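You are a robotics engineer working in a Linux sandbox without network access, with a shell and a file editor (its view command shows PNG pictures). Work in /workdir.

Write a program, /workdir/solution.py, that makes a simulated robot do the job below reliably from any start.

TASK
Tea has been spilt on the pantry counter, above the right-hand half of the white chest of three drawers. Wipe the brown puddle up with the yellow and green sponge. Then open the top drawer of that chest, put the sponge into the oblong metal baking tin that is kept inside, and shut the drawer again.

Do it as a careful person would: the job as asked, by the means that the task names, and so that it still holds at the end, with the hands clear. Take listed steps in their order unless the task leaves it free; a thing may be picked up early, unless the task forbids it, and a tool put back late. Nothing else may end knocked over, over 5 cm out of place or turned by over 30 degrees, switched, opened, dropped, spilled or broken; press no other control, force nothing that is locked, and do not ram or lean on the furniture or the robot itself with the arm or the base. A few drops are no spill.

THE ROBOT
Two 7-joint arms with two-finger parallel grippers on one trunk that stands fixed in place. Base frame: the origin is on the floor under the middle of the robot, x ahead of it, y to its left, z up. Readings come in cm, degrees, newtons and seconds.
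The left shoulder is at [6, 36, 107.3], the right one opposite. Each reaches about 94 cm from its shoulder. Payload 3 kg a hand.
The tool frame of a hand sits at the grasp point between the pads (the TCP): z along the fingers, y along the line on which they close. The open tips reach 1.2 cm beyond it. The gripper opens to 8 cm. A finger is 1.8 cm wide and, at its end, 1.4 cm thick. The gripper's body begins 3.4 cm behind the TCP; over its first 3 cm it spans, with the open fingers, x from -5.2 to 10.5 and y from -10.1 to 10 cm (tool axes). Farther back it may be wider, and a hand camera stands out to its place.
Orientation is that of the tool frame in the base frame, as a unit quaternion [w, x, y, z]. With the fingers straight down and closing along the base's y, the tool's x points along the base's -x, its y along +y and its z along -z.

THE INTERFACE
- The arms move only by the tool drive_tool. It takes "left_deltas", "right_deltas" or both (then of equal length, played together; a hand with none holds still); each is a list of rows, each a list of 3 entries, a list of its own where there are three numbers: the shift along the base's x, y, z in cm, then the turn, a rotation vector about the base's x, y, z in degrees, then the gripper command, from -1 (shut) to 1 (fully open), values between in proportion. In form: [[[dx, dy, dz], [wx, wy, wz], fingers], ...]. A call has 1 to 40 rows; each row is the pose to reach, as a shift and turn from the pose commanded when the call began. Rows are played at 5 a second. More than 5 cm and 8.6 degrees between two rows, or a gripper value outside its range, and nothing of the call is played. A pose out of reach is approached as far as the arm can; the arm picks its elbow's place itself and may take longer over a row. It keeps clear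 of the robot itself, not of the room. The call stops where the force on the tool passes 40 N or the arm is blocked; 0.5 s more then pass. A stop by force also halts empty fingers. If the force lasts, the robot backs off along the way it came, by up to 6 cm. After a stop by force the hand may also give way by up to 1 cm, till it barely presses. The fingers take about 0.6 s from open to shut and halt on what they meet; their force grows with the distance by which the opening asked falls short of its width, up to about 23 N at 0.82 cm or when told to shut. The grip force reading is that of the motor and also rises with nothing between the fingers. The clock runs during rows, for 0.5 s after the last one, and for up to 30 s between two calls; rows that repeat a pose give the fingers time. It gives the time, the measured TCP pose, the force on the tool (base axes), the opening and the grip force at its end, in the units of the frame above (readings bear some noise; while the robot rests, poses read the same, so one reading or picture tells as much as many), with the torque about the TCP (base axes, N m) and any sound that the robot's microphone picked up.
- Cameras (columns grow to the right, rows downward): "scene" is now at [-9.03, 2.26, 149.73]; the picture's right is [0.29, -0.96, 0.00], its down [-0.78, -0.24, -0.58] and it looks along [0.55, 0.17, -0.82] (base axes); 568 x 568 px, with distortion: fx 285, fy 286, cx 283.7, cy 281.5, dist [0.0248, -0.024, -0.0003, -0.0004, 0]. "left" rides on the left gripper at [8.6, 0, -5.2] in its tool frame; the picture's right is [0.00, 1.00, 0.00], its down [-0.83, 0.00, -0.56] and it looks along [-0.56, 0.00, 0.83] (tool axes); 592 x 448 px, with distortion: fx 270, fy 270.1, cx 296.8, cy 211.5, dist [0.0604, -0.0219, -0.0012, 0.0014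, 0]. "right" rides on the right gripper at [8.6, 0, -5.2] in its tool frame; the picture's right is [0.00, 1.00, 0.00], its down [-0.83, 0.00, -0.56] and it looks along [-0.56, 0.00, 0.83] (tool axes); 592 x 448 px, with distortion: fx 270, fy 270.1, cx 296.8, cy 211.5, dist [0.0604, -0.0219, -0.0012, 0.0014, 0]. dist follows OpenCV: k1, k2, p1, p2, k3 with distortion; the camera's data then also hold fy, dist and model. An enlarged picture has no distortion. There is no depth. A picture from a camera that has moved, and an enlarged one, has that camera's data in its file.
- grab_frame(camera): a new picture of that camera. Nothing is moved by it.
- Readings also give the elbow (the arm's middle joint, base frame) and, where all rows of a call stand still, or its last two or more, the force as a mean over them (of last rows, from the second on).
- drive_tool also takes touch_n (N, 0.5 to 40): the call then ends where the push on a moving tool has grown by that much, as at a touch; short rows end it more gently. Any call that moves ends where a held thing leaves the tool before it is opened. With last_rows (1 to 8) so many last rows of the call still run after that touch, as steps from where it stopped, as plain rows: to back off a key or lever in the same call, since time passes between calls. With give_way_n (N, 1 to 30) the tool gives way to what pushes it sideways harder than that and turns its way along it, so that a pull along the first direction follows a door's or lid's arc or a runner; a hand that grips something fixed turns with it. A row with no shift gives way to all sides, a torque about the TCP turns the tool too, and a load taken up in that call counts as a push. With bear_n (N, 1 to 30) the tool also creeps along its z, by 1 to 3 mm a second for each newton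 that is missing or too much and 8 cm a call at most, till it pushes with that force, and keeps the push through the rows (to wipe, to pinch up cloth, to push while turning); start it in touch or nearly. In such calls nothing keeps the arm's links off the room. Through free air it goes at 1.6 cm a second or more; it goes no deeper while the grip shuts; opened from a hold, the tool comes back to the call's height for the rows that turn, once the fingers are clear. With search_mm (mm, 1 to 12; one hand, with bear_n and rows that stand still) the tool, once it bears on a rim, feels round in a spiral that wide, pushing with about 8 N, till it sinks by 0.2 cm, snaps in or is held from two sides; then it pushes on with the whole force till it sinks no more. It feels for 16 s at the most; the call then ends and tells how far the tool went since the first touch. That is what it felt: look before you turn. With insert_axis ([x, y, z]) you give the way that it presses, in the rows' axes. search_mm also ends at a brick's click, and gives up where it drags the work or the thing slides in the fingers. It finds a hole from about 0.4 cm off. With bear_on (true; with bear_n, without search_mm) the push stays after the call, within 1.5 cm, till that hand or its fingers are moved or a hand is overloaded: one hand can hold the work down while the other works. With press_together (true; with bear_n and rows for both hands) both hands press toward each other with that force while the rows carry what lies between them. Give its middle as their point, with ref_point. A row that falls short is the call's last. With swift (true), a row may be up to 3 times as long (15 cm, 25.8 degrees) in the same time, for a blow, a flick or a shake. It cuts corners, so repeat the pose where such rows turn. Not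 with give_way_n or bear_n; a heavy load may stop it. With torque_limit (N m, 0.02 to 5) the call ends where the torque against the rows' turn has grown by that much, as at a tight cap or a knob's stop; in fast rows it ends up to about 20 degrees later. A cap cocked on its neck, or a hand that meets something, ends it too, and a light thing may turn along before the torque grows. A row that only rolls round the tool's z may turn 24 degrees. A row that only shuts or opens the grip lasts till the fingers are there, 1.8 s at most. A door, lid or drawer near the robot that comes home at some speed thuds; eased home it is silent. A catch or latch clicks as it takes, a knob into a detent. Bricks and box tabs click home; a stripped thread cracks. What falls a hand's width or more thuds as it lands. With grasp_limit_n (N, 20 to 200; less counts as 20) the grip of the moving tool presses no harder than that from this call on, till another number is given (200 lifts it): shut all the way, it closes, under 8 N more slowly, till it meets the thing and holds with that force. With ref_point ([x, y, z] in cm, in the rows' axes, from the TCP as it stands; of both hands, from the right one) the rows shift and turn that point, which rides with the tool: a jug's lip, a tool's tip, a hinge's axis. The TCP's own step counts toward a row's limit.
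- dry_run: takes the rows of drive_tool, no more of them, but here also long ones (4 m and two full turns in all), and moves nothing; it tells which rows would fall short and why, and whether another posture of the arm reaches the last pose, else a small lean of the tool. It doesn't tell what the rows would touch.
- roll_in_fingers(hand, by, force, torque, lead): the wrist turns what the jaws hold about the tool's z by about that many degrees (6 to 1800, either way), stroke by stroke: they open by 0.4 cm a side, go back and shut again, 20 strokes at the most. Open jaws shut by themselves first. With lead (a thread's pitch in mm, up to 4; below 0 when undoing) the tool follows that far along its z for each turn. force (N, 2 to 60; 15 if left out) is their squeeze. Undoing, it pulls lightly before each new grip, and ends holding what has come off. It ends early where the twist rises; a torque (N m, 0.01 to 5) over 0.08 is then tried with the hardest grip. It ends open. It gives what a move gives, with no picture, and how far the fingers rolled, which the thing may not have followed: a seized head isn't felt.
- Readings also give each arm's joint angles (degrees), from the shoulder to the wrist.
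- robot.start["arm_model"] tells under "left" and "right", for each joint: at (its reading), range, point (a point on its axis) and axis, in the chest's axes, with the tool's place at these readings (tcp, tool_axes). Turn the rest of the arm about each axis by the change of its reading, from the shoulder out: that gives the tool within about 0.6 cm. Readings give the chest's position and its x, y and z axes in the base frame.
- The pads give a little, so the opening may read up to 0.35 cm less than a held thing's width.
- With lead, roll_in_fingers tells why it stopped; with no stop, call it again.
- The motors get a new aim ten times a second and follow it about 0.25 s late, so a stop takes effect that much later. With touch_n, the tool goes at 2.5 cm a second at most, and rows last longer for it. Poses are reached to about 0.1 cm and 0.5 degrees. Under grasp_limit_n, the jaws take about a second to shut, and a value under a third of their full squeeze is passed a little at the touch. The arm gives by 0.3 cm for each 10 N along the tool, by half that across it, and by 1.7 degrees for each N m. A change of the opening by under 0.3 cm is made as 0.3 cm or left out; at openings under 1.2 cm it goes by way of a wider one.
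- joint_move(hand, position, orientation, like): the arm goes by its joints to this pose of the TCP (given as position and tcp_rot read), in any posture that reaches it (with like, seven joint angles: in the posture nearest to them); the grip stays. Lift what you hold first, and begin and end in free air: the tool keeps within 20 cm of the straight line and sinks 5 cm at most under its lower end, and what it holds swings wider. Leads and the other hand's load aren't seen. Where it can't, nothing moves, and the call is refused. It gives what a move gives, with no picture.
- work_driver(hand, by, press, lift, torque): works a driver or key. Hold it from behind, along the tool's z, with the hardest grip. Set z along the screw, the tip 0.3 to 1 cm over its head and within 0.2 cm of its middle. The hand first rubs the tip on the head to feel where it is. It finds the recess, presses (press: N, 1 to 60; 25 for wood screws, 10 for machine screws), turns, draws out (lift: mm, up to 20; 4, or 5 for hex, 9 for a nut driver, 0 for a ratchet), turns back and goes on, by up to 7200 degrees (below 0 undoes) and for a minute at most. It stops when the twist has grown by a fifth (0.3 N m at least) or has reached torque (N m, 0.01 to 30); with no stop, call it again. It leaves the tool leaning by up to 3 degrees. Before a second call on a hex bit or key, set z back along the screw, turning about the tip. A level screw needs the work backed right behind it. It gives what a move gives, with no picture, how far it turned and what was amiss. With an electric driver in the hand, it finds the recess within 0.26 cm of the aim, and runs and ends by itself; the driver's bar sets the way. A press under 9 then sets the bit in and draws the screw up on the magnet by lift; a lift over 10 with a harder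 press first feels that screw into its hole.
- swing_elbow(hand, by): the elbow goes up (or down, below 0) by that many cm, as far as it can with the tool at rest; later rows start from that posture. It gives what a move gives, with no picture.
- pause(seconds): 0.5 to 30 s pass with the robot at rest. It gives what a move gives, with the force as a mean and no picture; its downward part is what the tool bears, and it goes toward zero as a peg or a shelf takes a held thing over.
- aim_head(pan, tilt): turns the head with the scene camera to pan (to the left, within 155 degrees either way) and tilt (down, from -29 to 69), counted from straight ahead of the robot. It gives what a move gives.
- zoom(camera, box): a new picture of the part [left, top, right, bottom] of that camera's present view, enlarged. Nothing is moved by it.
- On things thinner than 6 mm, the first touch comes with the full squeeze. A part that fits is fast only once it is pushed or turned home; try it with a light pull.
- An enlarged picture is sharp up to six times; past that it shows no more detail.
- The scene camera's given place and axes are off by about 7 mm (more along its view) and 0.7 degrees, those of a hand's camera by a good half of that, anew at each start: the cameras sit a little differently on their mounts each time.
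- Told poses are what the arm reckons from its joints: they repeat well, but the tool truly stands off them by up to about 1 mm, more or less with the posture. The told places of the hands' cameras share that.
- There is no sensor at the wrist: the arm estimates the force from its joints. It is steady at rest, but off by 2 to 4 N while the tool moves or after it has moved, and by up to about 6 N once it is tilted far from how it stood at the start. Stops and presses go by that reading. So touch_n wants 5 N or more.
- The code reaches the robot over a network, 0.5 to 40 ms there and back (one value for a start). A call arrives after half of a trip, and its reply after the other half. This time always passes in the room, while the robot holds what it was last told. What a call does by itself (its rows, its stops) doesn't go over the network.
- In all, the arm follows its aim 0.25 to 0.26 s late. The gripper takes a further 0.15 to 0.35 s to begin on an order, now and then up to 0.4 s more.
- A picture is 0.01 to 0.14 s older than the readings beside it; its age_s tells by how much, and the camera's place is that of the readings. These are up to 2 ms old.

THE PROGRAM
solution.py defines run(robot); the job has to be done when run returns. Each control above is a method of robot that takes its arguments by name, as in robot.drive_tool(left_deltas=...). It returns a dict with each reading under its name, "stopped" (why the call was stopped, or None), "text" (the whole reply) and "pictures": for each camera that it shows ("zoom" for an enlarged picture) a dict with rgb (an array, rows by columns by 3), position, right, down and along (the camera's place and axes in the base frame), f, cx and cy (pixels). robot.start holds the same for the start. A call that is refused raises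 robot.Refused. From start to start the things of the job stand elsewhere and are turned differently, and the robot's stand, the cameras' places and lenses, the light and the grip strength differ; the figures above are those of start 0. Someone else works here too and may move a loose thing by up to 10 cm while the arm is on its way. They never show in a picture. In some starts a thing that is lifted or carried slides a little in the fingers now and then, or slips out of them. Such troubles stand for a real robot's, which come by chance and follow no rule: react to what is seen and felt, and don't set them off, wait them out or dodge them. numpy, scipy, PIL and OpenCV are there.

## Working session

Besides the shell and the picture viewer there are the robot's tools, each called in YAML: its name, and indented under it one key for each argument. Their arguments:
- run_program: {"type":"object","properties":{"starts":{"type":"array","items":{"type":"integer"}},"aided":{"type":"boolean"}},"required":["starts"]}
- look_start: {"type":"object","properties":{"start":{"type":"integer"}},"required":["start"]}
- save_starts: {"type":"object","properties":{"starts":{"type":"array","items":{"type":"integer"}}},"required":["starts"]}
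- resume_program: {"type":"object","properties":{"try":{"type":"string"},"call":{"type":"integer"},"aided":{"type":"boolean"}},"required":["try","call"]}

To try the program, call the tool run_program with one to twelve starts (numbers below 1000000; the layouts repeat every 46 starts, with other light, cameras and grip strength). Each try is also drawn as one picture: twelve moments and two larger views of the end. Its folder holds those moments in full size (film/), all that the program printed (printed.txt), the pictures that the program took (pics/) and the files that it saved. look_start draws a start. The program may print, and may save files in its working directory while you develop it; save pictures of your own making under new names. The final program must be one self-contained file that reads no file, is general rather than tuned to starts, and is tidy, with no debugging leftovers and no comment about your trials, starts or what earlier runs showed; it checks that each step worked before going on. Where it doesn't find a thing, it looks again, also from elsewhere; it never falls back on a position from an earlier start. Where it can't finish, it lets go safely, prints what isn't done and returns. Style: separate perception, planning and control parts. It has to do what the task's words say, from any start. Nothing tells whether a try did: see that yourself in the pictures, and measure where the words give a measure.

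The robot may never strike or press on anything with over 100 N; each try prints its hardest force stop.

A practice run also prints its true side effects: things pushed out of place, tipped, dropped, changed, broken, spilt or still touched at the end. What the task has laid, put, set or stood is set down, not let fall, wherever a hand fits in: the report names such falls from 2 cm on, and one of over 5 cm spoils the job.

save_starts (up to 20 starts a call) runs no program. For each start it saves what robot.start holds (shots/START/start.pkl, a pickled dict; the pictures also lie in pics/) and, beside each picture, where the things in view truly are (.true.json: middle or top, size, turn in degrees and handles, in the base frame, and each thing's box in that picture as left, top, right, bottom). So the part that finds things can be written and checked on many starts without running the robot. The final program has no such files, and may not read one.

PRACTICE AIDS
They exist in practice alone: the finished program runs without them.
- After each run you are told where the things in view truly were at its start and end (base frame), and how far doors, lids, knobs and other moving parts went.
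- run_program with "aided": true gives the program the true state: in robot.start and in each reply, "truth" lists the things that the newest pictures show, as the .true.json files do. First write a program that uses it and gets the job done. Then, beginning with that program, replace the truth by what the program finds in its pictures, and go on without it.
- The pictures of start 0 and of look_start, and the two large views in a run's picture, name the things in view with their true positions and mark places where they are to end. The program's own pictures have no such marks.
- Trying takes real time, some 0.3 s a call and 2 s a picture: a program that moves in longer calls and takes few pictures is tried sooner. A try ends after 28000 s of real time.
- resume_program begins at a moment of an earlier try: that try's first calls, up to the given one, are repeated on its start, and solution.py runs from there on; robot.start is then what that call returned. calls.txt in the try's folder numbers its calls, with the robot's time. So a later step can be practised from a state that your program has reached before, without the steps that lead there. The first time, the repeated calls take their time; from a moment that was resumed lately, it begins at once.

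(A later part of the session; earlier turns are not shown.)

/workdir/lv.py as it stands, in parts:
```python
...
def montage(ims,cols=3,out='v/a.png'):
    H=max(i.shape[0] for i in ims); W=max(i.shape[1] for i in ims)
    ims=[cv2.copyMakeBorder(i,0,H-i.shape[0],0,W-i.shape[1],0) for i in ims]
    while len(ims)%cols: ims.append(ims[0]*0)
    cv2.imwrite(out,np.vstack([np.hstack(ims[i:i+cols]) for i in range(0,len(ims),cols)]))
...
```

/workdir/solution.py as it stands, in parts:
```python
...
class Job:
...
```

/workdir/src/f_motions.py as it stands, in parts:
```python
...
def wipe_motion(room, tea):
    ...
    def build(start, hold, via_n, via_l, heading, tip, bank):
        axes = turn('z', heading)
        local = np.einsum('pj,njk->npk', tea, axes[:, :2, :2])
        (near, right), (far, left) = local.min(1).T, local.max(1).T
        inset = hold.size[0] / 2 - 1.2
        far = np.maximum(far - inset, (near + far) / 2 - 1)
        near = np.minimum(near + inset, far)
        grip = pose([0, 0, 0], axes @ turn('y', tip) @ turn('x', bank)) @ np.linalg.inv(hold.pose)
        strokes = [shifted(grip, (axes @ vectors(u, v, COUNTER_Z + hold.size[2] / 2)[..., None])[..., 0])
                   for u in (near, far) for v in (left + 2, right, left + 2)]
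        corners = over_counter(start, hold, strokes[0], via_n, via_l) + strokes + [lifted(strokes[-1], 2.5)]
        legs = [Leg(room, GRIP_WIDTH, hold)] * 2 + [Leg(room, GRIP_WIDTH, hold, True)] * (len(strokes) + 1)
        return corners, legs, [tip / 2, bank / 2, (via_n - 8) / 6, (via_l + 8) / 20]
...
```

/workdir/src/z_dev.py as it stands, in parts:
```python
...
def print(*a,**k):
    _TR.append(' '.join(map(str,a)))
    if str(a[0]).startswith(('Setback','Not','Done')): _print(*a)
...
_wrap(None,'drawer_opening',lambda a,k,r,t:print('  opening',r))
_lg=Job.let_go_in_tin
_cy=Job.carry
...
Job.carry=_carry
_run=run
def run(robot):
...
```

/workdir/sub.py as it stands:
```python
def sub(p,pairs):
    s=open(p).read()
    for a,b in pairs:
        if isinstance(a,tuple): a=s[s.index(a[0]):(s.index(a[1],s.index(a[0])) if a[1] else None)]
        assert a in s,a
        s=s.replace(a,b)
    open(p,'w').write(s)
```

```bash
cd /workdir && cat src/b_see.py src/c_see.py; cat build.py; ls runs | tail -20
```

```text
# ------------------------------------------------------------------------------------------------
# Perception
# ------------------------------------------------------------------------------------------------
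Sponge = namedtuple('Sponge', 'pose size')


class View:
    """A white-balanced picture, with its camera's pose in a frame of our choice."""

    def __init__(self, picture, frame=np.eye(4)):
        self.picture = picture
        axes = np.transpose([picture['right'], picture['down'], picture['along']])
        self.camera = np.linalg.inv(frame) @ pose(picture['position'], axes)
        rgb = picture['rgb'].astype(np.float32) + 1
        level = rgb.mean(2)
        low, high = np.percentile(level, [70, 95])
        white = np.median(rgb[(level >= low) & (level <= high)], 0)
        self.rgb = rgb / white
        self.grey = self.rgb.mean(2)
        self.blind = np.zeros(level.shape, np.uint8)

    def project(self, points):
        local = apply(np.linalg.inv(self.camera), points)
        flat = local[..., :2] / np.maximum(local[..., 2:], 1e-3)
        flat = np.clip(flat, -1.6, 1.6)
        x, y = flat[..., 0], flat[..., 1]
        k1, k2, p1, p2, k3 = self.picture.get('dist', [0] * 5)
        square = x * x + y * y
        radial = 1 + square * (k1 + square * (k2 + square * k3))
        u = x * radial + 2 * p1 * x * y + p2 * (square + 2 * x * x)
        v = y * radial + 2 * p2 * x * y + p1 * (square + 2 * y * y)
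        return np.stack([u * self.picture['f'] + self.picture['cx'],
                         v * self.picture.get('fy', self.picture['f']) + self.picture['cy']], -1)

    def sample(self, image, points, outside=0.0):
        """Values of an image of this view at a two-dimensional array of points."""
        return cv2.remap(image.astype(np.float32), self.project(points).astype(np.float32), None,
                         cv2.INTER_LINEAR, borderValue=[outside] * 3)

    def sees(self, points):
        return self.sample(self.blind, points, outside=1) < 0.01

    def outline(self, corners):
        """Mask of the pixels that a convex body with these corners covers."""
        hull = cv2.convexHull(self.project(corners).astype(np.int32))
        return cv2.fillConvexPoly(np.zeros_like(self.blind), hull, 1) > 0

    def hide(self, bodies):
        """Mark convex bodies, each given by its corners, as standing in front of the scene."""
        for corners in bodies:
            self.blind[self.outline(corners)] = 1


def level_grid(n_range, l_range, z, step):
    return grid(np.arange(*n_range, step), np.arange(*l_range, step), [z])[:, :, 0]


def mount_error(view):
    """Shift of a hand camera from its told place, from where the open fingers' black pads end.

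    The view is in the tool's frame.
    """
    seam = np.vstack([np.linspace([0.95, 4.86, 0.8], [0.95, 4.86, -0.5], 8),
                      np.linspace([0.85, 4.7, -0.63], [-0.5, 4.7, -0.63], 8)])
    grey = cv2.GaussianBlur(view.grey, (0, 0), 1)
    error = np.zeros(3)
    for span, width in (1.2, 0.2), (0.25, 0.08), (0.05, 0.06):
        trials = error + grid(*[np.linspace(-span, span, 13)] * 3).reshape(-1, 1, 3)
        contrast = sum(sign * view.sample(grey, (seam + [0, sign * width, 0]) * [1, side, 1] - trials)
                       for side in (1, -1) for sign in (1, -1)).mean(1)
        error = trials[contrast.argmax(), 0]
    return error


def dark_lines(grey, width):
    """How much darker than its light surroundings each pixel of a narrow line is, from 0 to 1."""
    around = cv2.morphologyEx(grey, cv2.MORPH_CLOSE, np.ones((width, width), np.uint8))
    return (around - grey) / np.maximum(around, 0.5)


def find_chest(view):
    """The chest's pose in the view's frame, from the long black slit over its top drawer."""
    step, reach = 0.4, 130
    ground = level_grid((-reach, reach), (-reach, reach), SLIT_Z, step)
    lines = view.sample(np.where(view.blind, 0.15, dark_lines(view.grey, 7).clip(0, 0.5)), ground)
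    middle = (reach / step, reach / step)
    offsets = np.abs(np.arange(-100, 101) * step)
    slit = offsets < SLIT_HALF - 0.5
    beyond = offsets > SLIT_HALF + 1
    template = (slit / slit.sum() - 0.5 * beyond / beyond.sum())[None].astype(np.float32)
    best, chest = 0.25, None
    for yaw in np.arange(-110, 110.1, 0.5):
        spin = cv2.getRotationMatrix2D(middle, -yaw, 1)
        spin[1, 2] -= (reach + 25) / step
        score = cv2.filter2D(cv2.warpAffine(lines, spin, (len(lines), 200)), -1, template)
        row, column = np.unravel_index(score.argmax(), score.shape)
        if score[row, column] > best:
            best = score[row, column]
            rotation = turn('z', yaw)
            chest = pose(rotation @ [25 + row * step - SLIT_N, column * step - reach, 0], rotation)
    return chest


def chest_error(view):
    """The chest's true pose in the view's chest frame, from a close look at the slit, or None."""
    strip = level_grid((SLIT_N - 4, SLIT_N + 4), (-41, 41), SLIT_Z, 0.1)
    n, l = strip[:, 0, 0], strip[0, :, 1]
    grey = view.sample(view.grey, strip, outside=1)
    seen = view.sees(strip).all(0)
    depth = 1 - grey / np.maximum(np.percentile(grey, 60, axis=0), 0.1)
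    weight = np.clip(depth - 0.55, 0, 1)
    centre = (weight * n[:, None]).sum(0) / (weight.sum(0) + 1e-9)
    used = seen & (depth.max(0) > 0.7)
    for tolerance in 2.0, 0.8, 0.3:
        if used.sum() < 250:
            return None
        line = np.polyfit(l[used], centre[used], 1)
        used = seen & (depth.max(0) > 0.7) & (np.abs(np.polyval(line, l) - centre) < tolerance)
    on_line = np.abs(n[:, None] - np.polyval(line, l)) < 0.25
    profile = (depth * on_line).sum(0) / np.maximum(on_line.sum(0), 1)
    rise = np.convolve(profile, np.r_[np.ones(8), 0, -np.ones(8)] / 8, 'same')
    whole = np.convolve(seen, np.ones(17), 'same') > 16
    ends = []
    for side in 1, -1:
        strength = -side * rise * (whole & (np.abs(l - side * SLIT_HALF) < 4.5))
        if strength.max() > 0.4:
            ends.append(l[strength.argmax()] - side * SLIT_HALF)
    if not ends:
        return None
    rotation = turn('z', -np.degrees(np.arctan(line[0])))
    return pose([np.polyval(line, np.mean(ends)) - SLIT_N, np.mean(ends), 0], rotation)


def coloured(view, hues, least_saturation):
    hue, saturation, value = cv2.split(cv2.cvtColor(cv2.GaussianBlur(view.rgb, (0, 0), 0.7), cv2.COLOR_RGB2HSV))
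    return (hue > hues[0]) & (hue < hues[1]) & (saturation > least_saturation) & (value > 0.03)


def without_specks(mask, size):
    disc = cv2.getStructuringElement(cv2.MORPH_ELLIPSE, (size, size))
    return cv2.morphologyEx(mask.astype(np.uint8), cv2.MORPH_OPEN, disc)


def sponge_mask(view):
    """Patches of yellow and green that are vivid or have some of the scourer's dark green in them."""
    mask = without_specks(coloured(view, (41.5, 150), 0.3), 3)
    mask = cv2.morphologyEx(mask, cv2.MORPH_CLOSE, np.ones((3, 3), np.uint8))
    count, labels = cv2.connectedComponents(mask)
    size, green, vivid = (np.bincount(labels[part], minlength=count) for part in (
        labels > 0, coloured(view, (100, 150), 0.3), coloured(view, (43.5, 150), 0.5)))
    return ((size > 20) & ((green > 0.02 * size) | (vivid > 0.5 * size)))[labels]


def find_sponge(view, floor, n_range, l_range):
    """The sponge as it rests on a level surface, on whichever of its sides, or None.

    Its footprint is where both its foot and its top fall within its outline in the picture.
    """
    step = 0.15
    mask = sponge_mask(view)
    ground = level_grid(n_range, l_range, floor, step)
    best, found = 1.3, None
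    for size in SPONGE, SPONGE[[0, 2, 1]], SPONGE[[1, 2, 0]]:
        footprint = np.minimum(view.sample(mask, ground + [0, 0, 0.3]),
                               view.sample(mask, ground + [0, 0, size[2] - 0.15])) > 0.5
        for outline in cv2.findContours(without_specks(footprint, 5), cv2.RETR_EXTERNAL, cv2.CHAIN_APPROX_NONE)[0]:
            points = ground[outline[:, 0, 1], outline[:, 0, 0], :2].astype(np.float32)
            middle, sides, yaw = cv2.minAreaRect(points)
            yaw += 90 * (sides[1] > sides[0])
            filled = cv2.contourArea(points) / (sides[0] * sides[1] + 1e-9)
            misfit = np.abs(np.sort(sides)[::-1] - size[:2]).max() + 5 * max(0.88 - filled, 0)
            if misfit < best:
                best, found = misfit, Sponge(pose([*middle, floor + size[2] / 2], turn('z', yaw)), size)
    return found


def sponge_match(view, sponge):
    """How well the sponge in the picture covers the place given, from 0 to 1."""
    expected = view.outline(apply(sponge.pose, box_corners(np.zeros(3), sponge.size / 2)))
    seen, free = sponge_mask(view), view.blind == 0
    return (expected & seen & free).sum() / max(((expected | seen) & free).sum(), 1)


def sponge_in_tin(view, tin):
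    """Whether the sponge shows within the tin's rim and nowhere juts out over it."""
    plane = level_grid((-15, 15), (-10, 10), TIN[2], 0.2)
    shaded_yellow = without_specks(coloured(view, (38, 60), 0.6) & (view.grey > 0.1), 5)
    area = 0.2 ** 2 * view.sample(sponge_mask(view) | shaded_yellow, apply(tin, plane))
    within = (np.abs(plane[..., :2]) < TIN[:2] / 2 + 0.5).all(-1)
    return area[within].sum() > 12 and area[~within].sum() < 5


def find_tea(view):
    """Points (n, l) of the tea on the counter over the right-hand half of the chest."""
    step = 0.15
    ground = level_grid((COUNTER_EDGE + 0.5, 19), (-FRONT_HALF, 0), COUNTER_Z, step)
    brown = coloured(view, (25, 41.5), 0.3) & (view.grey > 0.2) & (view.blind == 0)
    brown &= cv2.dilate(sponge_mask(view).astype(np.uint8), np.ones((9, 9), np.uint8)) == 0
    wet = ground[without_specks(view.sample(brown, ground) > 0.5, 5) > 0, :2]
    return wet[np.linalg.norm(wet - np.median(wet, 0), axis=1) < 11] if len(wet) else wet


def drawer_opening(view):
    """How far the top drawer is out, or None: its front is the first light edge before a black gap."""
    openings = np.arange(-2, DRAWER_TRAVEL + 3, 0.1)
    edge = grid(FRONT_BACK - openings, np.linspace(-31, 31, 63), [FRONT_TOP])[:, :, 0]
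    light = np.minimum(*(view.sample(view.grey, edge - [d, 0, 0], outside=1) for d in (0.4, 1.3)))
    dark = view.sample(view.grey, edge + [0.35, 0, 0])
    seen = view.sees(edge) & view.sees(edge - [0.7, 0, 0])
    count = np.maximum(seen.sum(1), 20)
    sharp = (seen & (light > 0.3) & (dark < 0.32 * light)).sum(1) > 0.6 * count
    if not sharp.any():
        return None
    first = np.abs(openings - openings[sharp][0] - 0.5) < 1
    return openings[(first * ((light - dark) * seen).sum(1) / count).argmax()]


def find_tin(view, opening):
    """Pose of the tin's foot, x along its length, or None: a grey oblong with a rim, on brown wood."""
    step, rim = 0.2, DRAWER_FLOOR + TIN[2]
    ground = level_grid((FRONT_BACK - opening - 2, 47 - opening), (-DRAWER_HALF - 4, 8), rim, step)
    eye = place_of(view.camera)

    def passing(z):
        return ground + (eye - ground) * (z - rim) / (eye[2] - rim)
    seen = (view.sees(ground) & (passing(80)[..., 0] < SLIT_N - 0.5) & (passing(84.6)[..., 0] < COUNTER_EDGE - 0.5)
            & (passing(FRONT_TOP)[..., 0] > FRONT_BACK - opening + 0.5)).astype(np.float32)
    rgb = view.sample(cv2.GaussianBlur(view.rgb, (0, 0), 0.8), ground)
    smooth = cv2.GaussianBlur(rgb, (0, 0), 1)
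    red, _, blue = cv2.split(smooth)
    brown = np.clip((red - blue) / (red + blue + 0.03), 0, 0.4) / 0.4 - 0.5
    colour = np.clip(np.ptp(smooth, axis=2) / (smooth.max(2) + smooth.min(2) + 0.03), 0, 0.4) / 0.4 - 0.5
    colour *= 1 - view.sample(sponge_mask(view), ground)
    light = np.log(rgb[..., 2] + 0.03)
    shine = np.clip(cv2.GaussianBlur(light, (0, 0), 0.7) - cv2.GaussianBlur(light, (0, 0), 2.5), -0.2, 0.2) / 0.2
    offsets = grid(*[np.arange(-70, 71) * step] * 2)

    def fit(yaw):
        corner = np.abs(offsets @ turn('z', yaw)[:2, :2]) - TIN[:2] / 2 + 1.2
        out = np.linalg.norm(np.maximum(corner, 0), axis=-1) + np.minimum(corner.max(-1), 0) - 1.2
        terms = ((brown, (out > 0.1) & (out < 1.2), 1), (colour, (out < -0.2) & (out > -1.2), -1),
                 (colour, out < -1.2, -0.7), (shine, np.abs(out + 0.1) < 0.15, 1))
        score = sum(cv2.filter2D(image * seen, -1, (weight * band / band.sum()).astype(np.float32),
                                 borderType=cv2.BORDER_CONSTANT) for image, band, weight in terms)
        return score.max(), yaw, ground.reshape(-1, 3)[score.argmax()]
    _, yaw, _ = max(map(fit, range(0, 180, 4)), key=lambda result: result[0])
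    score, yaw, middle = max(map(fit, yaw + np.arange(-3, 3.1, 0.75)), key=lambda result: result[0])
    return pose([*middle[:2], DRAWER_FLOOR], turn('z', yaw)) if score > 0.55 else None


import sys,glob
txt=''.join(open(f).read() for f in sorted(glob.glob('/workdir/src/[a-y]_*.py'))).rstrip()+'\n'
open('/workdir/core.py','w').write(txt)
if len(sys.argv)>1:
    if sys.argv[1]!='final': txt+='\n\n'+open('/workdir/src/z_dev.py').read()+(open(sys.argv[1]).read() if sys.argv[1]!='dev' else '')
    open('/workdir/solution.py','w').write(txt)
024_start21
024_start22
024_start23
024_start5
024_start65
024_start75
025_start16
025_start25
025_start26
025_start27
025_start30
025_start31
025_start32
025_start33
026_start146
026_start239
026_start330
026_start421
026_start513
026_start611
```

```bash
cd /workdir && export OMP_NUM_THREADS=1 && cp -r src src_v4 && python3 - <<'E'
from sub import sub
sub('src/f_motions.py',[("""                   for u in (near, far) for v in (left + 2, right, left + 2)]
""","""                   for u in (near, far) for v in (left + 2, right, left + 2)]
        strokes.append(strokes[0])
""")])
sub('src/z_dev.py',[(("_lg=Job.let_go_in_tin","_run=run"),"")])
E
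python3 build.py dev; tail -8 solution.py; cat sub.py diag.py tq.py; grep -n "let_go\|w7\|w6\|w5" runs/026_start611/trace.txt | tail -30; cat runs/026_start611/trace.txt | tail -60
```

```text
_wrap(None,'sponge_match',lambda a,k,r,t:print('  match',np.round(r,2)))
_wrap(None,'sponge_in_tin',lambda a,k,r,t:print('  in tin',r))
_wrap(None,'drawer_opening',lambda a,k,r,t:print('  opening',r))
_run=run
def run(robot):
    try: globals().get('experiment',_run)(Proxy(robot))
    except Exception: _print(traceback.format_exc()[-600:]); _TR.append(traceback.format_exc())
    finally: pickle.dump(LOG,open('log.pkl','wb')); open('trace.txt','w').write('\n'.join(_TR)+'\n')
def sub(p,pairs):
    s=open(p).read()
    for a,b in pairs:
        if isinstance(a,tuple): a=s[s.index(a[0]):(s.index(a[1],s.index(a[0])) if a[1] else None)]
        assert a in s,a
        s=s.replace(a,b)
    open(p,'w').write(s)
from tq import *
import core
last={}
_rate=Planner.rate
def rate(self,arm,motion,values,now=None,others=None):
    r=_rate(self,arm,motion,values,now,others); last.update(d=r[0],v=r[1],m=motion); return r
Planner.rate=rate
def forced(P,h,m,q,o):
    p=P.plan_for(h,m,q,o); c,legs,_=P.trace(m,last['v'])
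    print('   ',{k:round(float(x),1) for k,x in zip(m.ranges,last['v'][0])},'feasible' if p else 'INFEASIBLE')
    return Plan(h,c[0],legs,last['v'][0,-7:],(last['d']**2).sum())
def diag(arm,plan,others):
    poses,ends=interpolate(plan.corners,1.0,4); q=plan.joints[None]; Q=[]
    for p in poses:
        q,_=arm.inverse(p[None],q,10); Q.append(q[0])
    Q=np.array(Q)
    for i,leg in enumerate(plan.legs):
        m=slice(ends[i],ends[i+1]+1); g=hand_gaps(poses[m][None],leg)[0].min(0)
        c=arm.spheres(Q[m]); sg=np.min([point_gaps(c,gr)-arm.radii for gr in leg.room[1:]],0).min(0)[2:15]
        print('    leg',i,desc(plan.corners[i+1]),'fing %.1f'%g[:6].min(),'hand',' '.join('%.1f'%x for x in g[6:12]),'load %.1f'%g[-1],'arm %.1f(%d)'%(arm.gaps(Q[m],leg.room,others).min(),sg.argmin()+2),'slack %.0f(j%d)'%(np.minimum(Q[m]-arm.low,arm.high-Q[m]).min(),np.minimum(Q[m]-arm.low,arm.high-Q[m]).min(0).argmin()+1),'str %.1f'%arm.stretch(poses[m]).max())
if __name__=='__main__':
  what=sys.argv[1]; s=int(sys.argv[2]); S,base,arms,P,q,sp,tin=setup(s); W=free_travel(base); room=pantry(base)
  for h in HANDS: q[h]=P.plan_for(h,rest_motion(room,base,h),q[h],arms[other[h]].spheres(q[other[h]])).joints
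  tin=shifted(tin,[-W,0,0]); r=pantry(base,W,tin)
  if what=='stow': m=after_pick(r,Sponge(pose([8,-6.5,89.1]),SPONGE),stow_motion(r,tin),STOWING_GRIP); print('tin',desc(tin@pose([0,0,0],tool_axes())))
  if what=='fetch': m=after_pick(room,sp,set_down_motion(room),FETCHING_GRIP)
  for h in sys.argv[3:]:
    o=arms[other[h]].spheres(q[other[h]]); t=time.time(); p=forced(P,h,m,q[h],o)
    print(h,'%.1f in %.0fs'%(p.cost,time.time()-t),p.joints.round(),'fall %.1f'%((p.corners[6]@p.legs[1].hold.pose[0])[2,3]-63.4)); diag(arms[h],p._replace(corners=p.corners[:9],legs=p.legs[:8]),o)
from tp import *
import sys
def setup(s):
    S=load(s); T,C=truth(s); base=np.linalg.inv(C)
    arms={h:Arm(S,h,base) for h in HANDS}; P=Planner(arms); q={h:np.array(S[h+'_joint angles']) for h in HANDS}
    c=apply(base,T['sponge']['corners']); e=[c[1]-c[0],c[2]-c[1]]; e=max(e,key=lambda v:np.linalg.norm(v[:2]))
    sp=Sponge(pose(apply(base,T['sponge']['centre']),turn('z',np.degrees(np.arctan2(e[1],e[0])))),SPONGE)
    t=T.get('loaf pan'); tin=None
    if t: tin=base@pose([*t['centre'][:2],61.4],turn('z',t['yaw']+90))
    return S,base,arms,P,q,sp,tin
def desc(T):
    R=T[:3,:3]; x=-R[:,0]; z=R[:,2]
    return '(%.1f %.1f %.1f) z=(%.2f %.2f %.2f) head %.0f'%(*T[:3,3],*z,np.degrees(np.arctan2(x[1],x[0])))
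other={'left':'right','right':'left'}
if __name__=='__main__':
  for s in map(int,sys.argv[2:]):
    S,base,arms,P,q,sp,tin=setup(s); room=pantry(base); W=free_travel(base); rooms=lambda o:pantry(base,o)
    print('start',s,'robot',base[:2,3].round(1),'travel',W,'sponge',desc(sp.pose@pose([0,0,0],tool_axes())))
    def run(name,m,k,hands=HANDS):
        out={}
        if name not in sys.argv[1] and name!='rest': return
        for h in hands:
            t=time.time(); o=arms[other[h]].spheres(q[other[h]]); p=P.plan_for(h,m,q[h],o); t1=time.time()
            if p is None: print('  %-6s %-5s none'%(name,h)); continue
            r=P.route(h,q[h],p.joints,p.legs[0]._replace(touching=False),o)
            x=''
            if name=='stow': x='fall %.1f'%((p.corners[6]@p.legs[1].hold.pose[0])[2,3]-63.2)
            if name!='rest' or 'rest' in sys.argv[1]: print('  %-6s %-5s %5.1f %.0fs route %s'%(name,h,p.cost,t1-t,r and len(r)),*[desc(p.corners[i]) for i in k],x); 
            out[h]=p
        return out
    for h in HANDS: q[h]=run('rest',rest_motion(room,base,h),[0],[h])[h].joints
    run('look',look_motion(room,np.array([-15,-14,108.]),np.array([8,-14,87.])),[0])
    a=np.linspace(0,6.28,20); tea=np.c_[10.5+5*np.cos(a),-16.7+3.7*np.sin(a)]
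    run('wipe',after_pick(room,sp,wipe_motion(room,tea),WIPING_GRIP),[7])
    run('handle',handle_motion(rooms,0,W),[2])
    run('hook',hook_motion(rooms,10,W),[1])
    if tin is not None:
        tin=shifted(tin,[-W,0,0]); r=pantry(base,W,tin); print('  tin',desc(tin@pose([0,0,0],tool_axes())))
        run('stow',after_pick(r,Sponge(pose([8,-6.5,89.1]),SPONGE),stow_motion(r,tin),STOWING_GRIP),[6])
    run('shut',shut_motion(rooms,W),[2])
100:  #82 211s r (2.2 -23.6 70.7|0.69 -0.23 -0.68|14) w5.5/2.4 F[-1, -3, 0] q[49, 81, -17, 56, 104, -3, -101]  
101:  #83 213s r (2.2 -23.6 70.7|0.69 -0.23 -0.68|14) w5.8/1.6 F[-1, -3, 0] q[49, 81, -17, 56, 104, -3, -101]  
102:  #84 215s r (2.2 -23.7 70.7|0.69 -0.23 -0.68|14) w6.2/0.8 F[-1, -3, 0] q[49, 81, -17, 56, 104, -3, -101]  
103:  #85 217s r (2.2 -23.7 70.7|0.69 -0.23 -0.68|14) w6.6/0.1 F[-1, -3, 0] q[49, 81, -17, 56, 104, -3, -101]  
104:  #86 218s r (2.2 -23.7 70.6|0.69 -0.23 -0.68|14) w7.0/0.0 F[-2, -3, 0] q[49, 81, -17, 56, 104, -3, -101]  
105:  #87 219s r (2.2 -23.7 70.6|0.69 -0.23 -0.68|14) w7.0/0.1 F[-1, -3, 0] q[49, 81, -17, 56, 104, -3, -101]  
106:  #88 221s r (2.2 -23.7 70.7|0.69 -0.23 -0.68|14) w7.0/0.1 F[-1, -3, 0] q[49, 81, -17, 56, 104, -3, -101]  
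107:  #89 222s r (2.2 -23.2 71.6|0.69 -0.23 -0.68|14) w7.0/0.1 F[0, -4, -1] q[50, 79, -17, 57, 105, -3, -103]  
  sponge ('(7.67 -6.60 89.10 yaw 180.0)', array([9. , 6.2, 3.2]))
plan left take_sponge None
plan right take_sponge None
plan left take_sponge None
plan right take_sponge 89.2 in 12s (4.5 -6.6 97.2|0.15 -0.09 -0.98|180) (4.5 -6.6 90.2|0.15 -0.09 -0.98|180) (4.5 -6.6 94.6|0.15 -0.09 -0.98|180) (-0.5 -21.4 98.0|0.69 -0.24 -0.68|14) (-0.5 -21.4 75.7|0.69 -0.24 -0.68|14) (2.1 -23.6 75.7|0.69 -0.24 -0.68|14) (2.1 -23.6 70.7|0.69 -0.24 -0.68|14) (2.2 -22.7 73.4|0.69 -0.24 -0.68|14) (2.1 -23.6 75.7|0.69 -0.24 -0.68|14)
  #62 follow left [[-4, -51, -10, 145, -7, 86, -9]]
  #68 follow right [[57, 18, -18, 95, 8, 72, -141], [58, 52, -24, 59, 15, 63, -186]]
  #69 177s r (4.5 -6.6 97.2|0.15 -0.09 -0.98|180) w8.0/0.0 F[-2, -1, -1] q[56, 52, -20, 59, 12, 63, -184]  
  view 11 #70 right grasp
  sponge ('(7.90 -6.45 89.10 yaw 0.0)', array([9. , 6.2, 3.2]))
  #71 181s r (4.8 -6.5 90.2|0.15 -0.09 -0.98|180) w8.0/0.0 F[-1, -1, 0] q[55, 56, -18, 61, 11, 56, -184] {'touch_n': 7} 
  view 12 #72 right grasp
  match 0.9
  #73 183s r (4.7 -6.5 90.3|0.14 -0.09 -0.99|-180) w3.2/7.9 F[-3, -1, 2] q[55, 57, -17, 60, 11, 57, -184]  
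  #74 184s r (4.5 -6.6 94.5|0.15 -0.08 -0.98|180) w3.1/6.9 F[-1, -2, -1] q[56, 53, -20, 61, 12, 59, -185]  
  #75 192s r (-0.5 -21.3 98.0|0.69 -0.24 -0.69|14) w3.1/6.3 F[-1, -2, 0] q[66, 41, -32, 97, 68, 4, -67]  
  view 13 #76 right stow
  tin None
  #77 202s r (-0.5 -21.4 75.7|0.70 -0.24 -0.68|15) w3.1/6.8 F[-1, -2, 0] q[60, 70, -28, 72, 128, 2, -118] {'touch_n': 9} 
  view 14 #78 right _carry
  tin None
  #79 205s r (2.1 -23.5 75.7|0.69 -0.24 -0.68|14) w3.1/6.6 F[-2, -3, 0] q[50, 72, -17, 64, 105, -3, -104] {'touch_n': 9} 
  view 15 #80 right _carry
  tin None
  #81 209s r (2.2 -23.6 70.7|0.69 -0.23 -0.68|14) w3.1/6.9 F[-1, -3, 0] q[49, 81, -17, 56, 104, -3, -101] {'touch_n': 6} 
  #82 211s r (2.2 -23.6 70.7|0.69 -0.23 -0.68|14) w5.5/2.4 F[-1, -3, 0] q[49, 81, -17, 56, 104, -3, -101]  
  #83 213s r (2.2 -23.6 70.7|0.69 -0.23 -0.68|14) w5.8/1.6 F[-1, -3, 0] q[49, 81, -17, 56, 104, -3, -101]  
  #84 215s r (2.2 -23.7 70.7|0.69 -0.23 -0.68|14) w6.2/0.8 F[-1, -3, 0] q[49, 81, -17, 56, 104, -3, -101]  
  #85 217s r (2.2 -23.7 70.7|0.69 -0.23 -0.68|14) w6.6/0.1 F[-1, -3, 0] q[49, 81, -17, 56, 104, -3, -101]  
  #86 218s r (2.2 -23.7 70.6|0.69 -0.23 -0.68|14) w7.0/0.0 F[-2, -3, 0] q[49, 81, -17, 56, 104, -3, -101]  
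  #87 219s r (2.2 -23.7 70.6|0.69 -0.23 -0.68|14) w7.0/0.1 F[-1, -3, 0] q[49, 81, -17, 56, 104, -3, -101]  
  #88 221s r (2.2 -23.7 70.7|0.69 -0.23 -0.68|14) w7.0/0.1 F[-1, -3, 0] q[49, 81, -17, 56, 104, -3, -101]  
  #89 222s r (2.2 -23.2 71.6|0.69 -0.23 -0.68|14) w7.0/0.1 F[0, -4, -1] q[50, 79, -17, 57, 105, -3, -103]  
  #90 223s r (2.2 -23.3 71.6|0.69 -0.24 -0.68|14) w8.0/0.1 F[-1, -4, 0] q[50, 79, -17, 58, 104, -3, -102]  
  #91 224s r (2.2 -23.0 72.5|0.69 -0.23 -0.68|14) w8.0/0.1 F[-2, -2, 0] q[50, 78, -17, 59, 103, -3, -102]  
  #92 226s r (2.2 -23.1 72.5|0.69 -0.24 -0.68|14) w8.0/0.0 F[-2, -2, 0] q[50, 78, -17, 59, 103, -3, -102]  
  #93 227s r (2.2 -22.7 73.4|0.70 -0.23 -0.68|14) w8.0/0.0 F[-1, -3, -1] q[50, 76, -17, 60, 109, -3, -107]  
  #94 228s r (2.2 -22.7 73.4|0.70 -0.23 -0.68|14) w8.0/0.1 F[-1, -3, -1] q[50, 76, -17, 60, 109, -3, -107]  
  #95 233s r (-0.5 -21.3 98.1|0.69 -0.24 -0.68|14) w8.0/0.1 F[-1, -3, 1] q[21, 50, 33, 67, 116, -32, -152]  
plan right views 1.9 in 0s (-15.1 -20.2 95.6|-0.13 -0.01 -0.99|3) (-15.1 -20.2 95.6|-0.13 -0.01 -0.99|3)
plan left views 0.8 in 0s (-15.1 -19.8 95.7|-0.13 0.01 -0.99|-3) (-15.1 -19.8 95.7|-0.13 0.01 -0.99|-3)
  #99 follow right [[66, 30, -40, 101, 18, 63, -29]]
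  #100 241s r (-15.2 -20.2 95.6|-0.13 -0.01 -0.99|4) w8.0/0.0 F[-1, 0, 0] q[64, 29, -38, 101, 17, 63, -28]  
  view 16 #101 right views
  tin (6.70 -24.50 61.40 yaw 3.2)
  in tin True
plan right shut_drawer 1.3 in 2s (-23.8 -8.9 79.7|0.59 0.02 -0.81|2) (-23.8 -8.9 75.7|0.59 0.02 -0.81|2) (-21.3 -8.9 75.7|0.59 0.02 -0.81|2) (-10.8 -8.9 75.7|0.67 0.02 -0.74|2) (1.2 -8.9 75.7|0.67 0.02 -0.74|2) (-4.8 -8.9 78.7|0.67 0.02 -0.74|2)
  #105 follow right [[82, 35, -47, 139, 95, 12, -75], [98, 39, -49, 133, 136, 25, -114]]
  #106 251s r (-23.8 -8.9 79.7|0.59 0.02 -0.80|1) w0.0/26.5 F[-2, -4, -2] q[98, 40, -49, 133, 137, 26, -114]  
  #107 253s r (-23.8 -8.9 75.8|0.59 0.01 -0.81|2) w0.0/27.0 F[-2, -2, 0] q[96, 47, -46, 131, 142, 29, -116] {'touch_n': 8} 
  #108 264s r (-0.6 -8.9 75.6|0.66 0.02 -0.75|2) w0.0/26.6 F[-8, -1, -1] q[77, 68, -38, 84, 118, 20, -85] {'touch_n': 34} 
  #109 266s r (1.3 -8.9 75.6|0.66 0.01 -0.75|1) w0.0/26.7 F[-26, 2, -2] q[75, 70, -38, 80, 112, 19, -79] {'touch_n': np.float64(23.51611556444984)} 
  #110 267s r (-4.0 -9.0 78.8|0.67 0.02 -0.74|2) w0.0/26.4 F[-1, -2, -1] q[80, 60, -40, 95, 122, 20, -93]  
plan right views 0.5 in 0s (-5.5 -14.0 104.7|0.22 0.01 -0.98|2) (-5.5 -14.0 104.7|0.22 0.01 -0.98|2)
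  #113 follow right [[79, 65, -64, 96, 101, 44, -82], [92, 56, -81, 90, 64, 73, -41]]
  #114 274s r (-5.6 -14.0 104.7|0.21 0.01 -0.98|2) w8.0/0.1 F[-1, -1, 0] q[91, 52, -77, 90, 60, 70, -39]  
  view 17 #115 right views
  opening -0.09999999999999831
  #118 follow right [[42, -13, -34, 127, 20, 80, -14], [5, -51, -15, 144, -12, 87, -4]]
Done.
```

```bash
cd /workdir && sed -n 78,98p runs/026_start611/calls.txt | cut -c1-220; grep -n "^base" runs/026_start611/trace.txt; cat x3.py; cat lv.py
```

```text
78 202.4 s grab_frame
79 205.0 s drive_tool
80 205.0 s grab_frame
81 209.0 s drive_tool
82 211.3 s drive_tool
83 212.8 s drive_tool
84 214.8 s drive_tool
85 216.7 s drive_tool
86 218.4 s drive_tool
87 219.1 s drive_tool
88 220.6 s drive_tool
89 221.5 s drive_tool
90 223.4 s drive_tool
91 224.4 s drive_tool
92 225.9 s drive_tool
93 226.8 s drive_tool
94 228.3 s drive_tool
95 233.2 s drive_tool
96 234.9 s joint_move
97 236.4 s joint_move
98 237.8 s joint_move
2:base (-56.50 23.60 0.00 yaw -44.0)
10:base (-56.10 23.60 0.00 yaw -44.5)
15:base (-54.70 24.75 0.00 yaw -44.9)
def experiment(robot):
    job=Job(robot); job.locate_chest(); rig=job.rig
    job.open_drawer(); job.locate_tin(); h=job.busy
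    yaw=np.degrees(np.arctan2(job.tin[1,0],job.tin[0,0])); yaw=(yaw+90)%180-90
    c=place_of(job.tin)+turn('z',yaw)@[-6.5,1.2,0]
    rig.width[h]=4
    P=lambda z:pose([c[0],c[1],z],tool_axes(yaw))
    rig.move(h,[P(96),P(80)]); rig.move(h,[P(70)],1,touch_n=12)
    for z in 68.2,67.8,67.4,67.0,66.5,66.0,65.5,64.8:
        rig.move(h,[P(z)],.5); rig.set_fingers(h,8); print('Done',z,rig.tool(h)[2,3].round(2),rig.state[h+'_gripper_width'],rig.force(h).round(1)); rig.set_fingers(h,4)
    rig.move(h,[P(96)])
from core import *
import pickle,sys,glob
def rundir(r): return sorted(glob.glob(f'runs/{int(r):03d}_*'))[0] if '_' not in r else 'runs/'+r
def views(r):
    L=pickle.load(open(rundir(r)+'/log.pkl','rb')); out=[]
    for e in L:
        v=View(e['picture']); v.camera=e['camera']; v.blind=np.unpackbits(e['blind'])[:v.grey.size].reshape(v.grey.shape); v.e=e; out.append(v)
    return out
def montage(ims,cols=3,out='v/a.png'):
    H=max(i.shape[0] for i in ims); W=max(i.shape[1] for i in ims)
    ims=[cv2.copyMakeBorder(i,0,H-i.shape[0],0,W-i.shape[1],0) for i in ims]
    while len(ims)%cols: ims.append(ims[0]*0)
    cv2.imwrite(out,np.vstack([np.hstack(ims[i:i+cols]) for i in range(0,len(ims),cols)]))
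if __name__=='__main__':
    V=views(sys.argv[1]); ims=[]
    for i in [int(x) for x in sys.argv[2:]] or range(len(V)):
        im=(255*(V[i].picture['rgb'][:,:,::-1]/255.)**.8).astype(np.uint8).copy(); im=cv2.resize(im,None,fx=448/im.shape[0],fy=448/im.shape[0],interpolation=cv2.INTER_AREA); cv2.putText(im,str(i),(5,25),0,0.9,(0,0,255),2); ims.append(im)
    montage(ims)
```

```bash
cd /workdir && cat > solution.py <<'E'
import numpy as np
from scipy.spatial.transform import Rotation as R
B=R.from_euler('z',-44.9,degrees=True).as_matrix(); b=np.array([-54.7,24.75,0])
def run(robot):
    def show(tag):
        r=robot.grab_frame(camera='right')
        for t in r.get('truth',[]):
            if t['name']=='sponge':
                print(tag,'tcp',(B@r['right_position']+b).round(1) if 'right_position' in r else '', 'sponge',(B@t['centre']+b).round(1), {k:v for k,v in t.items() if k not in('name','centre','box')})
    def go(d,w):
        r=robot.drive_tool(right_deltas=[[(B.T@d).tolist(),[0,0,0],w/4-1]]*5); print('  ',(B@r['right_position']+b).round(1),r['right_gripper_width'],r['right_gripper_force'])
    show('held')
    for w in 5.4,5.8,6.2,6.6,7.0:
        go(np.zeros(3),w); show(w)
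    go(np.array([0,.35,.9]),7); show('up1'); go(np.zeros(3),8); show('8')
    for k in range(4):
        go(np.array([0,.3,.9]),8); show('up')
E
```

```text
(no output)
```

resume_program:
  try: "026_start611"
  call: 81
  aided: true

```text
start 611: the program ran to its end; ended at 228 s after 23 calls; force stops 0; side effects: spare sponge is still touched; picture: runs/027_start611/film.png
truly, at the start (base frame, cm): sponge middle [66.5, 25.5, 89.1]; top pantry drawer middle [67.5, 32.3, 67.0], slid to 0.0 (shut 0.0, open 29.6); loaf pan middle [94.3, 24.4, 64.4], turned -41.0 degrees; black tea box middle [50.8, 48.7, 90.3], turned -130.0 degrees; chai tea box middle [44.1, 55.4, 90.3], turned -136.0 degrees; wooden tray middle [56.0, 51.1, 90.4], turned -135.0 degrees; toaster browning dial middle [92.7, -20.0, 91.3], turned to 100.0 degrees (shut 0.0, open 250.0); microwave door middle [77.3, -41.2, 98.7], turned to 0.0 degrees (shut 0.0, open 95.0); toaster cancel button middle [95.4, -14.6, 91.3], slid to -0.0 (shut 0.0, open 0.2); lemon tea box middle [58.5, 56.4, 90.3], turned -133.0 degrees; mint tea box middle [51.8, 63.1, 90.3], turned -139.0 degrees; kettle switch middle [75.7, 34.2, 91.3], turned to 0.0 degrees (shut 0.0, open 14.0); rice cooker cook button middle [100.1, 12.2, 100.0], slid to -0.0 (shut 0.0, open 0.3); toaster lever middle [104.0, -21.5, 100.1], slid to -0.0 (shut 0.0, open 7.6); kettle lid middle [86.3, 31.0, 109.0], turned to -0.0 degrees (shut 0.0, open 82.0)
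truly, at the end (base frame, cm): sponge middle [75.5, 4.8, 70.5]; top pantry drawer middle [51.5, 16.4, 67.0], slid to 22.53 (shut 0.0, open 29.6); loaf pan middle [78.3, 8.5, 64.4], turned -41.0 degrees; garlic bulb middle [64.1, 17.1, 62.9], turned -48.0 degrees; garlic bulb middle [58.5, 11.2, 62.8], turned -33.0 degrees; peppermint box middle [59.9, 23.6, 64.9], turned -45.0 degrees; peppermint box middle [54.5, 18.2, 64.9], turned -48.0 degrees; peppermint box middle [48.8, 13.0, 64.9], turned -45.0 degrees; kettle base middle [86.5, 31.3, 88.6], turned -135.0 degrees; chai tea box middle [44.1, 55.4, 90.3], turned -136.0 degrees; kettle switch middle [75.7, 34.2, 91.3], turned to 0.0 degrees (shut 0.0, open 14.0); kettle middle [84.3, 29.1, 98.9], turned -135.0 degrees; rooibos box middle [52.9, 30.5, 64.9], turned -42.0 degrees; rooibos box middle [47.4, 24.7, 64.9], turned -46.0 degrees; black tea box middle [50.8, 48.7, 90.3], turned -130.0 degrees; rooibos box middle [42.3, 19.3, 64.9], turned -44.0 degrees
truly, parts that move: top pantry drawer slides from 0 (shut) to 296 (open) mm: 0 at the start, 0 to 225.3 on the way, 225.3 at the end; toaster browning dial turns from 0 (shut) to 250 (open) degrees: 100 at the start, 100 to 100 on the way, 100 at the end; microwave door turns from 0 (shut) to 95 (open) degrees: 0 at the start, 0 to 0 on the way, 0 at the end; toaster cancel button slides from 0 (shut) to 2 (open) mm: -0 at the start, -0 to -0 on the way, -0 at the end; kettle switch turns from 0 (shut) to 14 (open) degrees: 0 at the start, 0 to 0 on the way, 0 at the end; rice cooker cook button slides from 0 (shut) to 3 (open) mm: -0 at the start, -0 to -0 on the way, -0 at the end; toaster lever slides from 0 (shut) to 76 (open) mm: -0 at the start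, -0 to -0 on the way, -0 at the end; kettle lid turns from 0 (shut) to 82 (open) degrees: -0 at the start, -0 to -0 on the way, -0 at the end
held tcp  sponge [  1.2 -24.6  67.2] {'corners': [[73.8, -0.8, 65.5], [78.0, 6.4, 70.4], [74.9, 9.3, 69.3], [70.3, 3.7, 63.6]], 'top_z': 71.9}
   [  2.2 -23.7  70.7] 5.47 2.9
5.4 tcp  sponge [  1.1 -24.7  67.3] {'corners': [[78.1, 5.3, 71.2], [74.9, 9.5, 69.2], [70.5, 4.3, 64.4], [73.9, -0.8, 65.4]], 'top_z': 72.5}
   [  2.2 -23.7  70.7] 5.83 1.9
5.8 tcp  sponge [  1.1 -24.7  67.4] {'corners': [[78.2, 5.2, 71.2], [74.9, 9.5, 69.2], [70.5, 4.3, 64.4], [73.9, -0.8, 65.5]], 'top_z': 72.6}
   [  2.1 -23.7  70.7] 6.2 1.8
6.2 tcp  sponge [  1.1 -24.7  67.4] {'corners': [[78.2, 5.2, 71.2], [74.8, 9.6, 69.3], [70.5, 4.3, 64.4], [73.9, -0.8, 65.4]], 'top_z': 72.6}
   [  2.1 -23.7  70.7] 6.6 0.1
6.6 tcp  sponge [  1.5 -24.8  66.5] {'corners': [[74.5, -0.6, 64.6], [79.2, 5.7, 69.7], [75.0, 9.8, 68.4], [70.3, 3.5, 63.4]], 'top_z': 71.4}
   [  2.1 -23.7  70.7] 7.0 0.1
7.0 tcp  sponge [  1.5 -24.9  66.6] {'corners': [[74.6, -0.7, 64.6], [79.3, 5.6, 69.7], [75.1, 9.7, 68.5], [70.4, 3.4, 63.5]], 'top_z': 71.4}
   [  2.1 -23.2  71.5] 7.0 0.0
up1 tcp  sponge [  1.8 -25.2  67. ] {'corners': [[75.2, -0.9, 65.5], [79.2, 5.7, 70.8], [75.5, 9.8, 68.5], [71.5, 3.3, 63.2]], 'top_z': 72.2}
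   [  2.1 -23.2  71.5] 7.97 0.2
8 tcp  sponge [  2.  -25.8  67.1] {'corners': [[75.6, -1.2, 65.5], [79.6, 5.3, 71.0], [76.0, 9.5, 68.6], [72.4, 2.2, 63.5]], 'top_z': 72.3}
   [  2.2 -23.   72.5] 7.97 0.1
up tcp  sponge [  2.3 -25.9  67.8] {'corners': [[79.6, 4.5, 71.1], [76.6, 9.7, 69.3], [72.5, 4.3, 64.4], [75.5, -0.9, 66.3]], 'top_z': 73.2}
   [  2.1 -22.7  73.4] 7.97 0.0
up tcp  sponge [  2.2 -25.7  68.7] {'corners': [[77.7, -0.2, 66.2], [79.0, 6.4, 72.5], [74.1, 9.0, 71.2], [72.8, 2.5, 64.9]], 'top_z': 74.1}
   [  2.1 -22.4  74.3] 7.97 0.0
up tcp  sponge [  2.2 -25.5  69.5] {'corners': [[77.7, -0.1, 67.2], [78.8, 6.6, 73.4], [74.0, 9.2, 71.9], [72.8, 2.5, 65.7]], 'top_z': 75.0}
   [  2.1 -22.2  75.2] 7.97 0.1
up tcp  sponge [  2.2 -25.1  70.5] {'corners': [[77.4, 0.1, 68.1], [78.5, 6.8, 74.3], [73.6, 9.4, 72.9], [72.5, 2.7, 66.6]], 'top_z': 75.9}
```

```bash
cd /workdir && ls runs/027_start611/pics | head -30; python3 - <<'E'
import cv2,glob,numpy as np
from lv import montage
f=sorted(glob.glob('runs/027_start611/pics/*right.png'))[-12:]
print(f)
ims=[cv2.imread(x) for x in f]
ims=[(255*(i/255.)**.6).astype(np.uint8) for i in ims]
montage([ims[i] for i in (0,4,5,6,7,11)])
E
```

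```text
105_right.json
105_right.png
107_right.json
107_right.png
109_right.json
109_right.png
112_right.json
112_right.png
114_right.json
114_right.png
116_right.json
116_right.png
118_right.json
118_right.png
120_right.json
120_right.png
122_right.json
122_right.png
124_right.json
124_right.png
127_right.json
127_right.png
129_right.json
129_right.png
['runs/027_start611/pics/105_right.png', 'runs/027_start611/pics/107_right.png', 'runs/027_start611/pics/109_right.png', 'runs/027_start611/pics/112_right.png', 'runs/027_start611/pics/114_right.png', 'runs/027_start611/pics/116_right.png', 'runs/027_start611/pics/118_right.png', 'runs/027_start611/pics/120_right.png', 'runs/027_start611/pics/122_right.png', 'runs/027_start611/pics/124_right.png', 'runs/027_start611/pics/127_right.png', 'runs/027_start611/pics/129_right.png']
```

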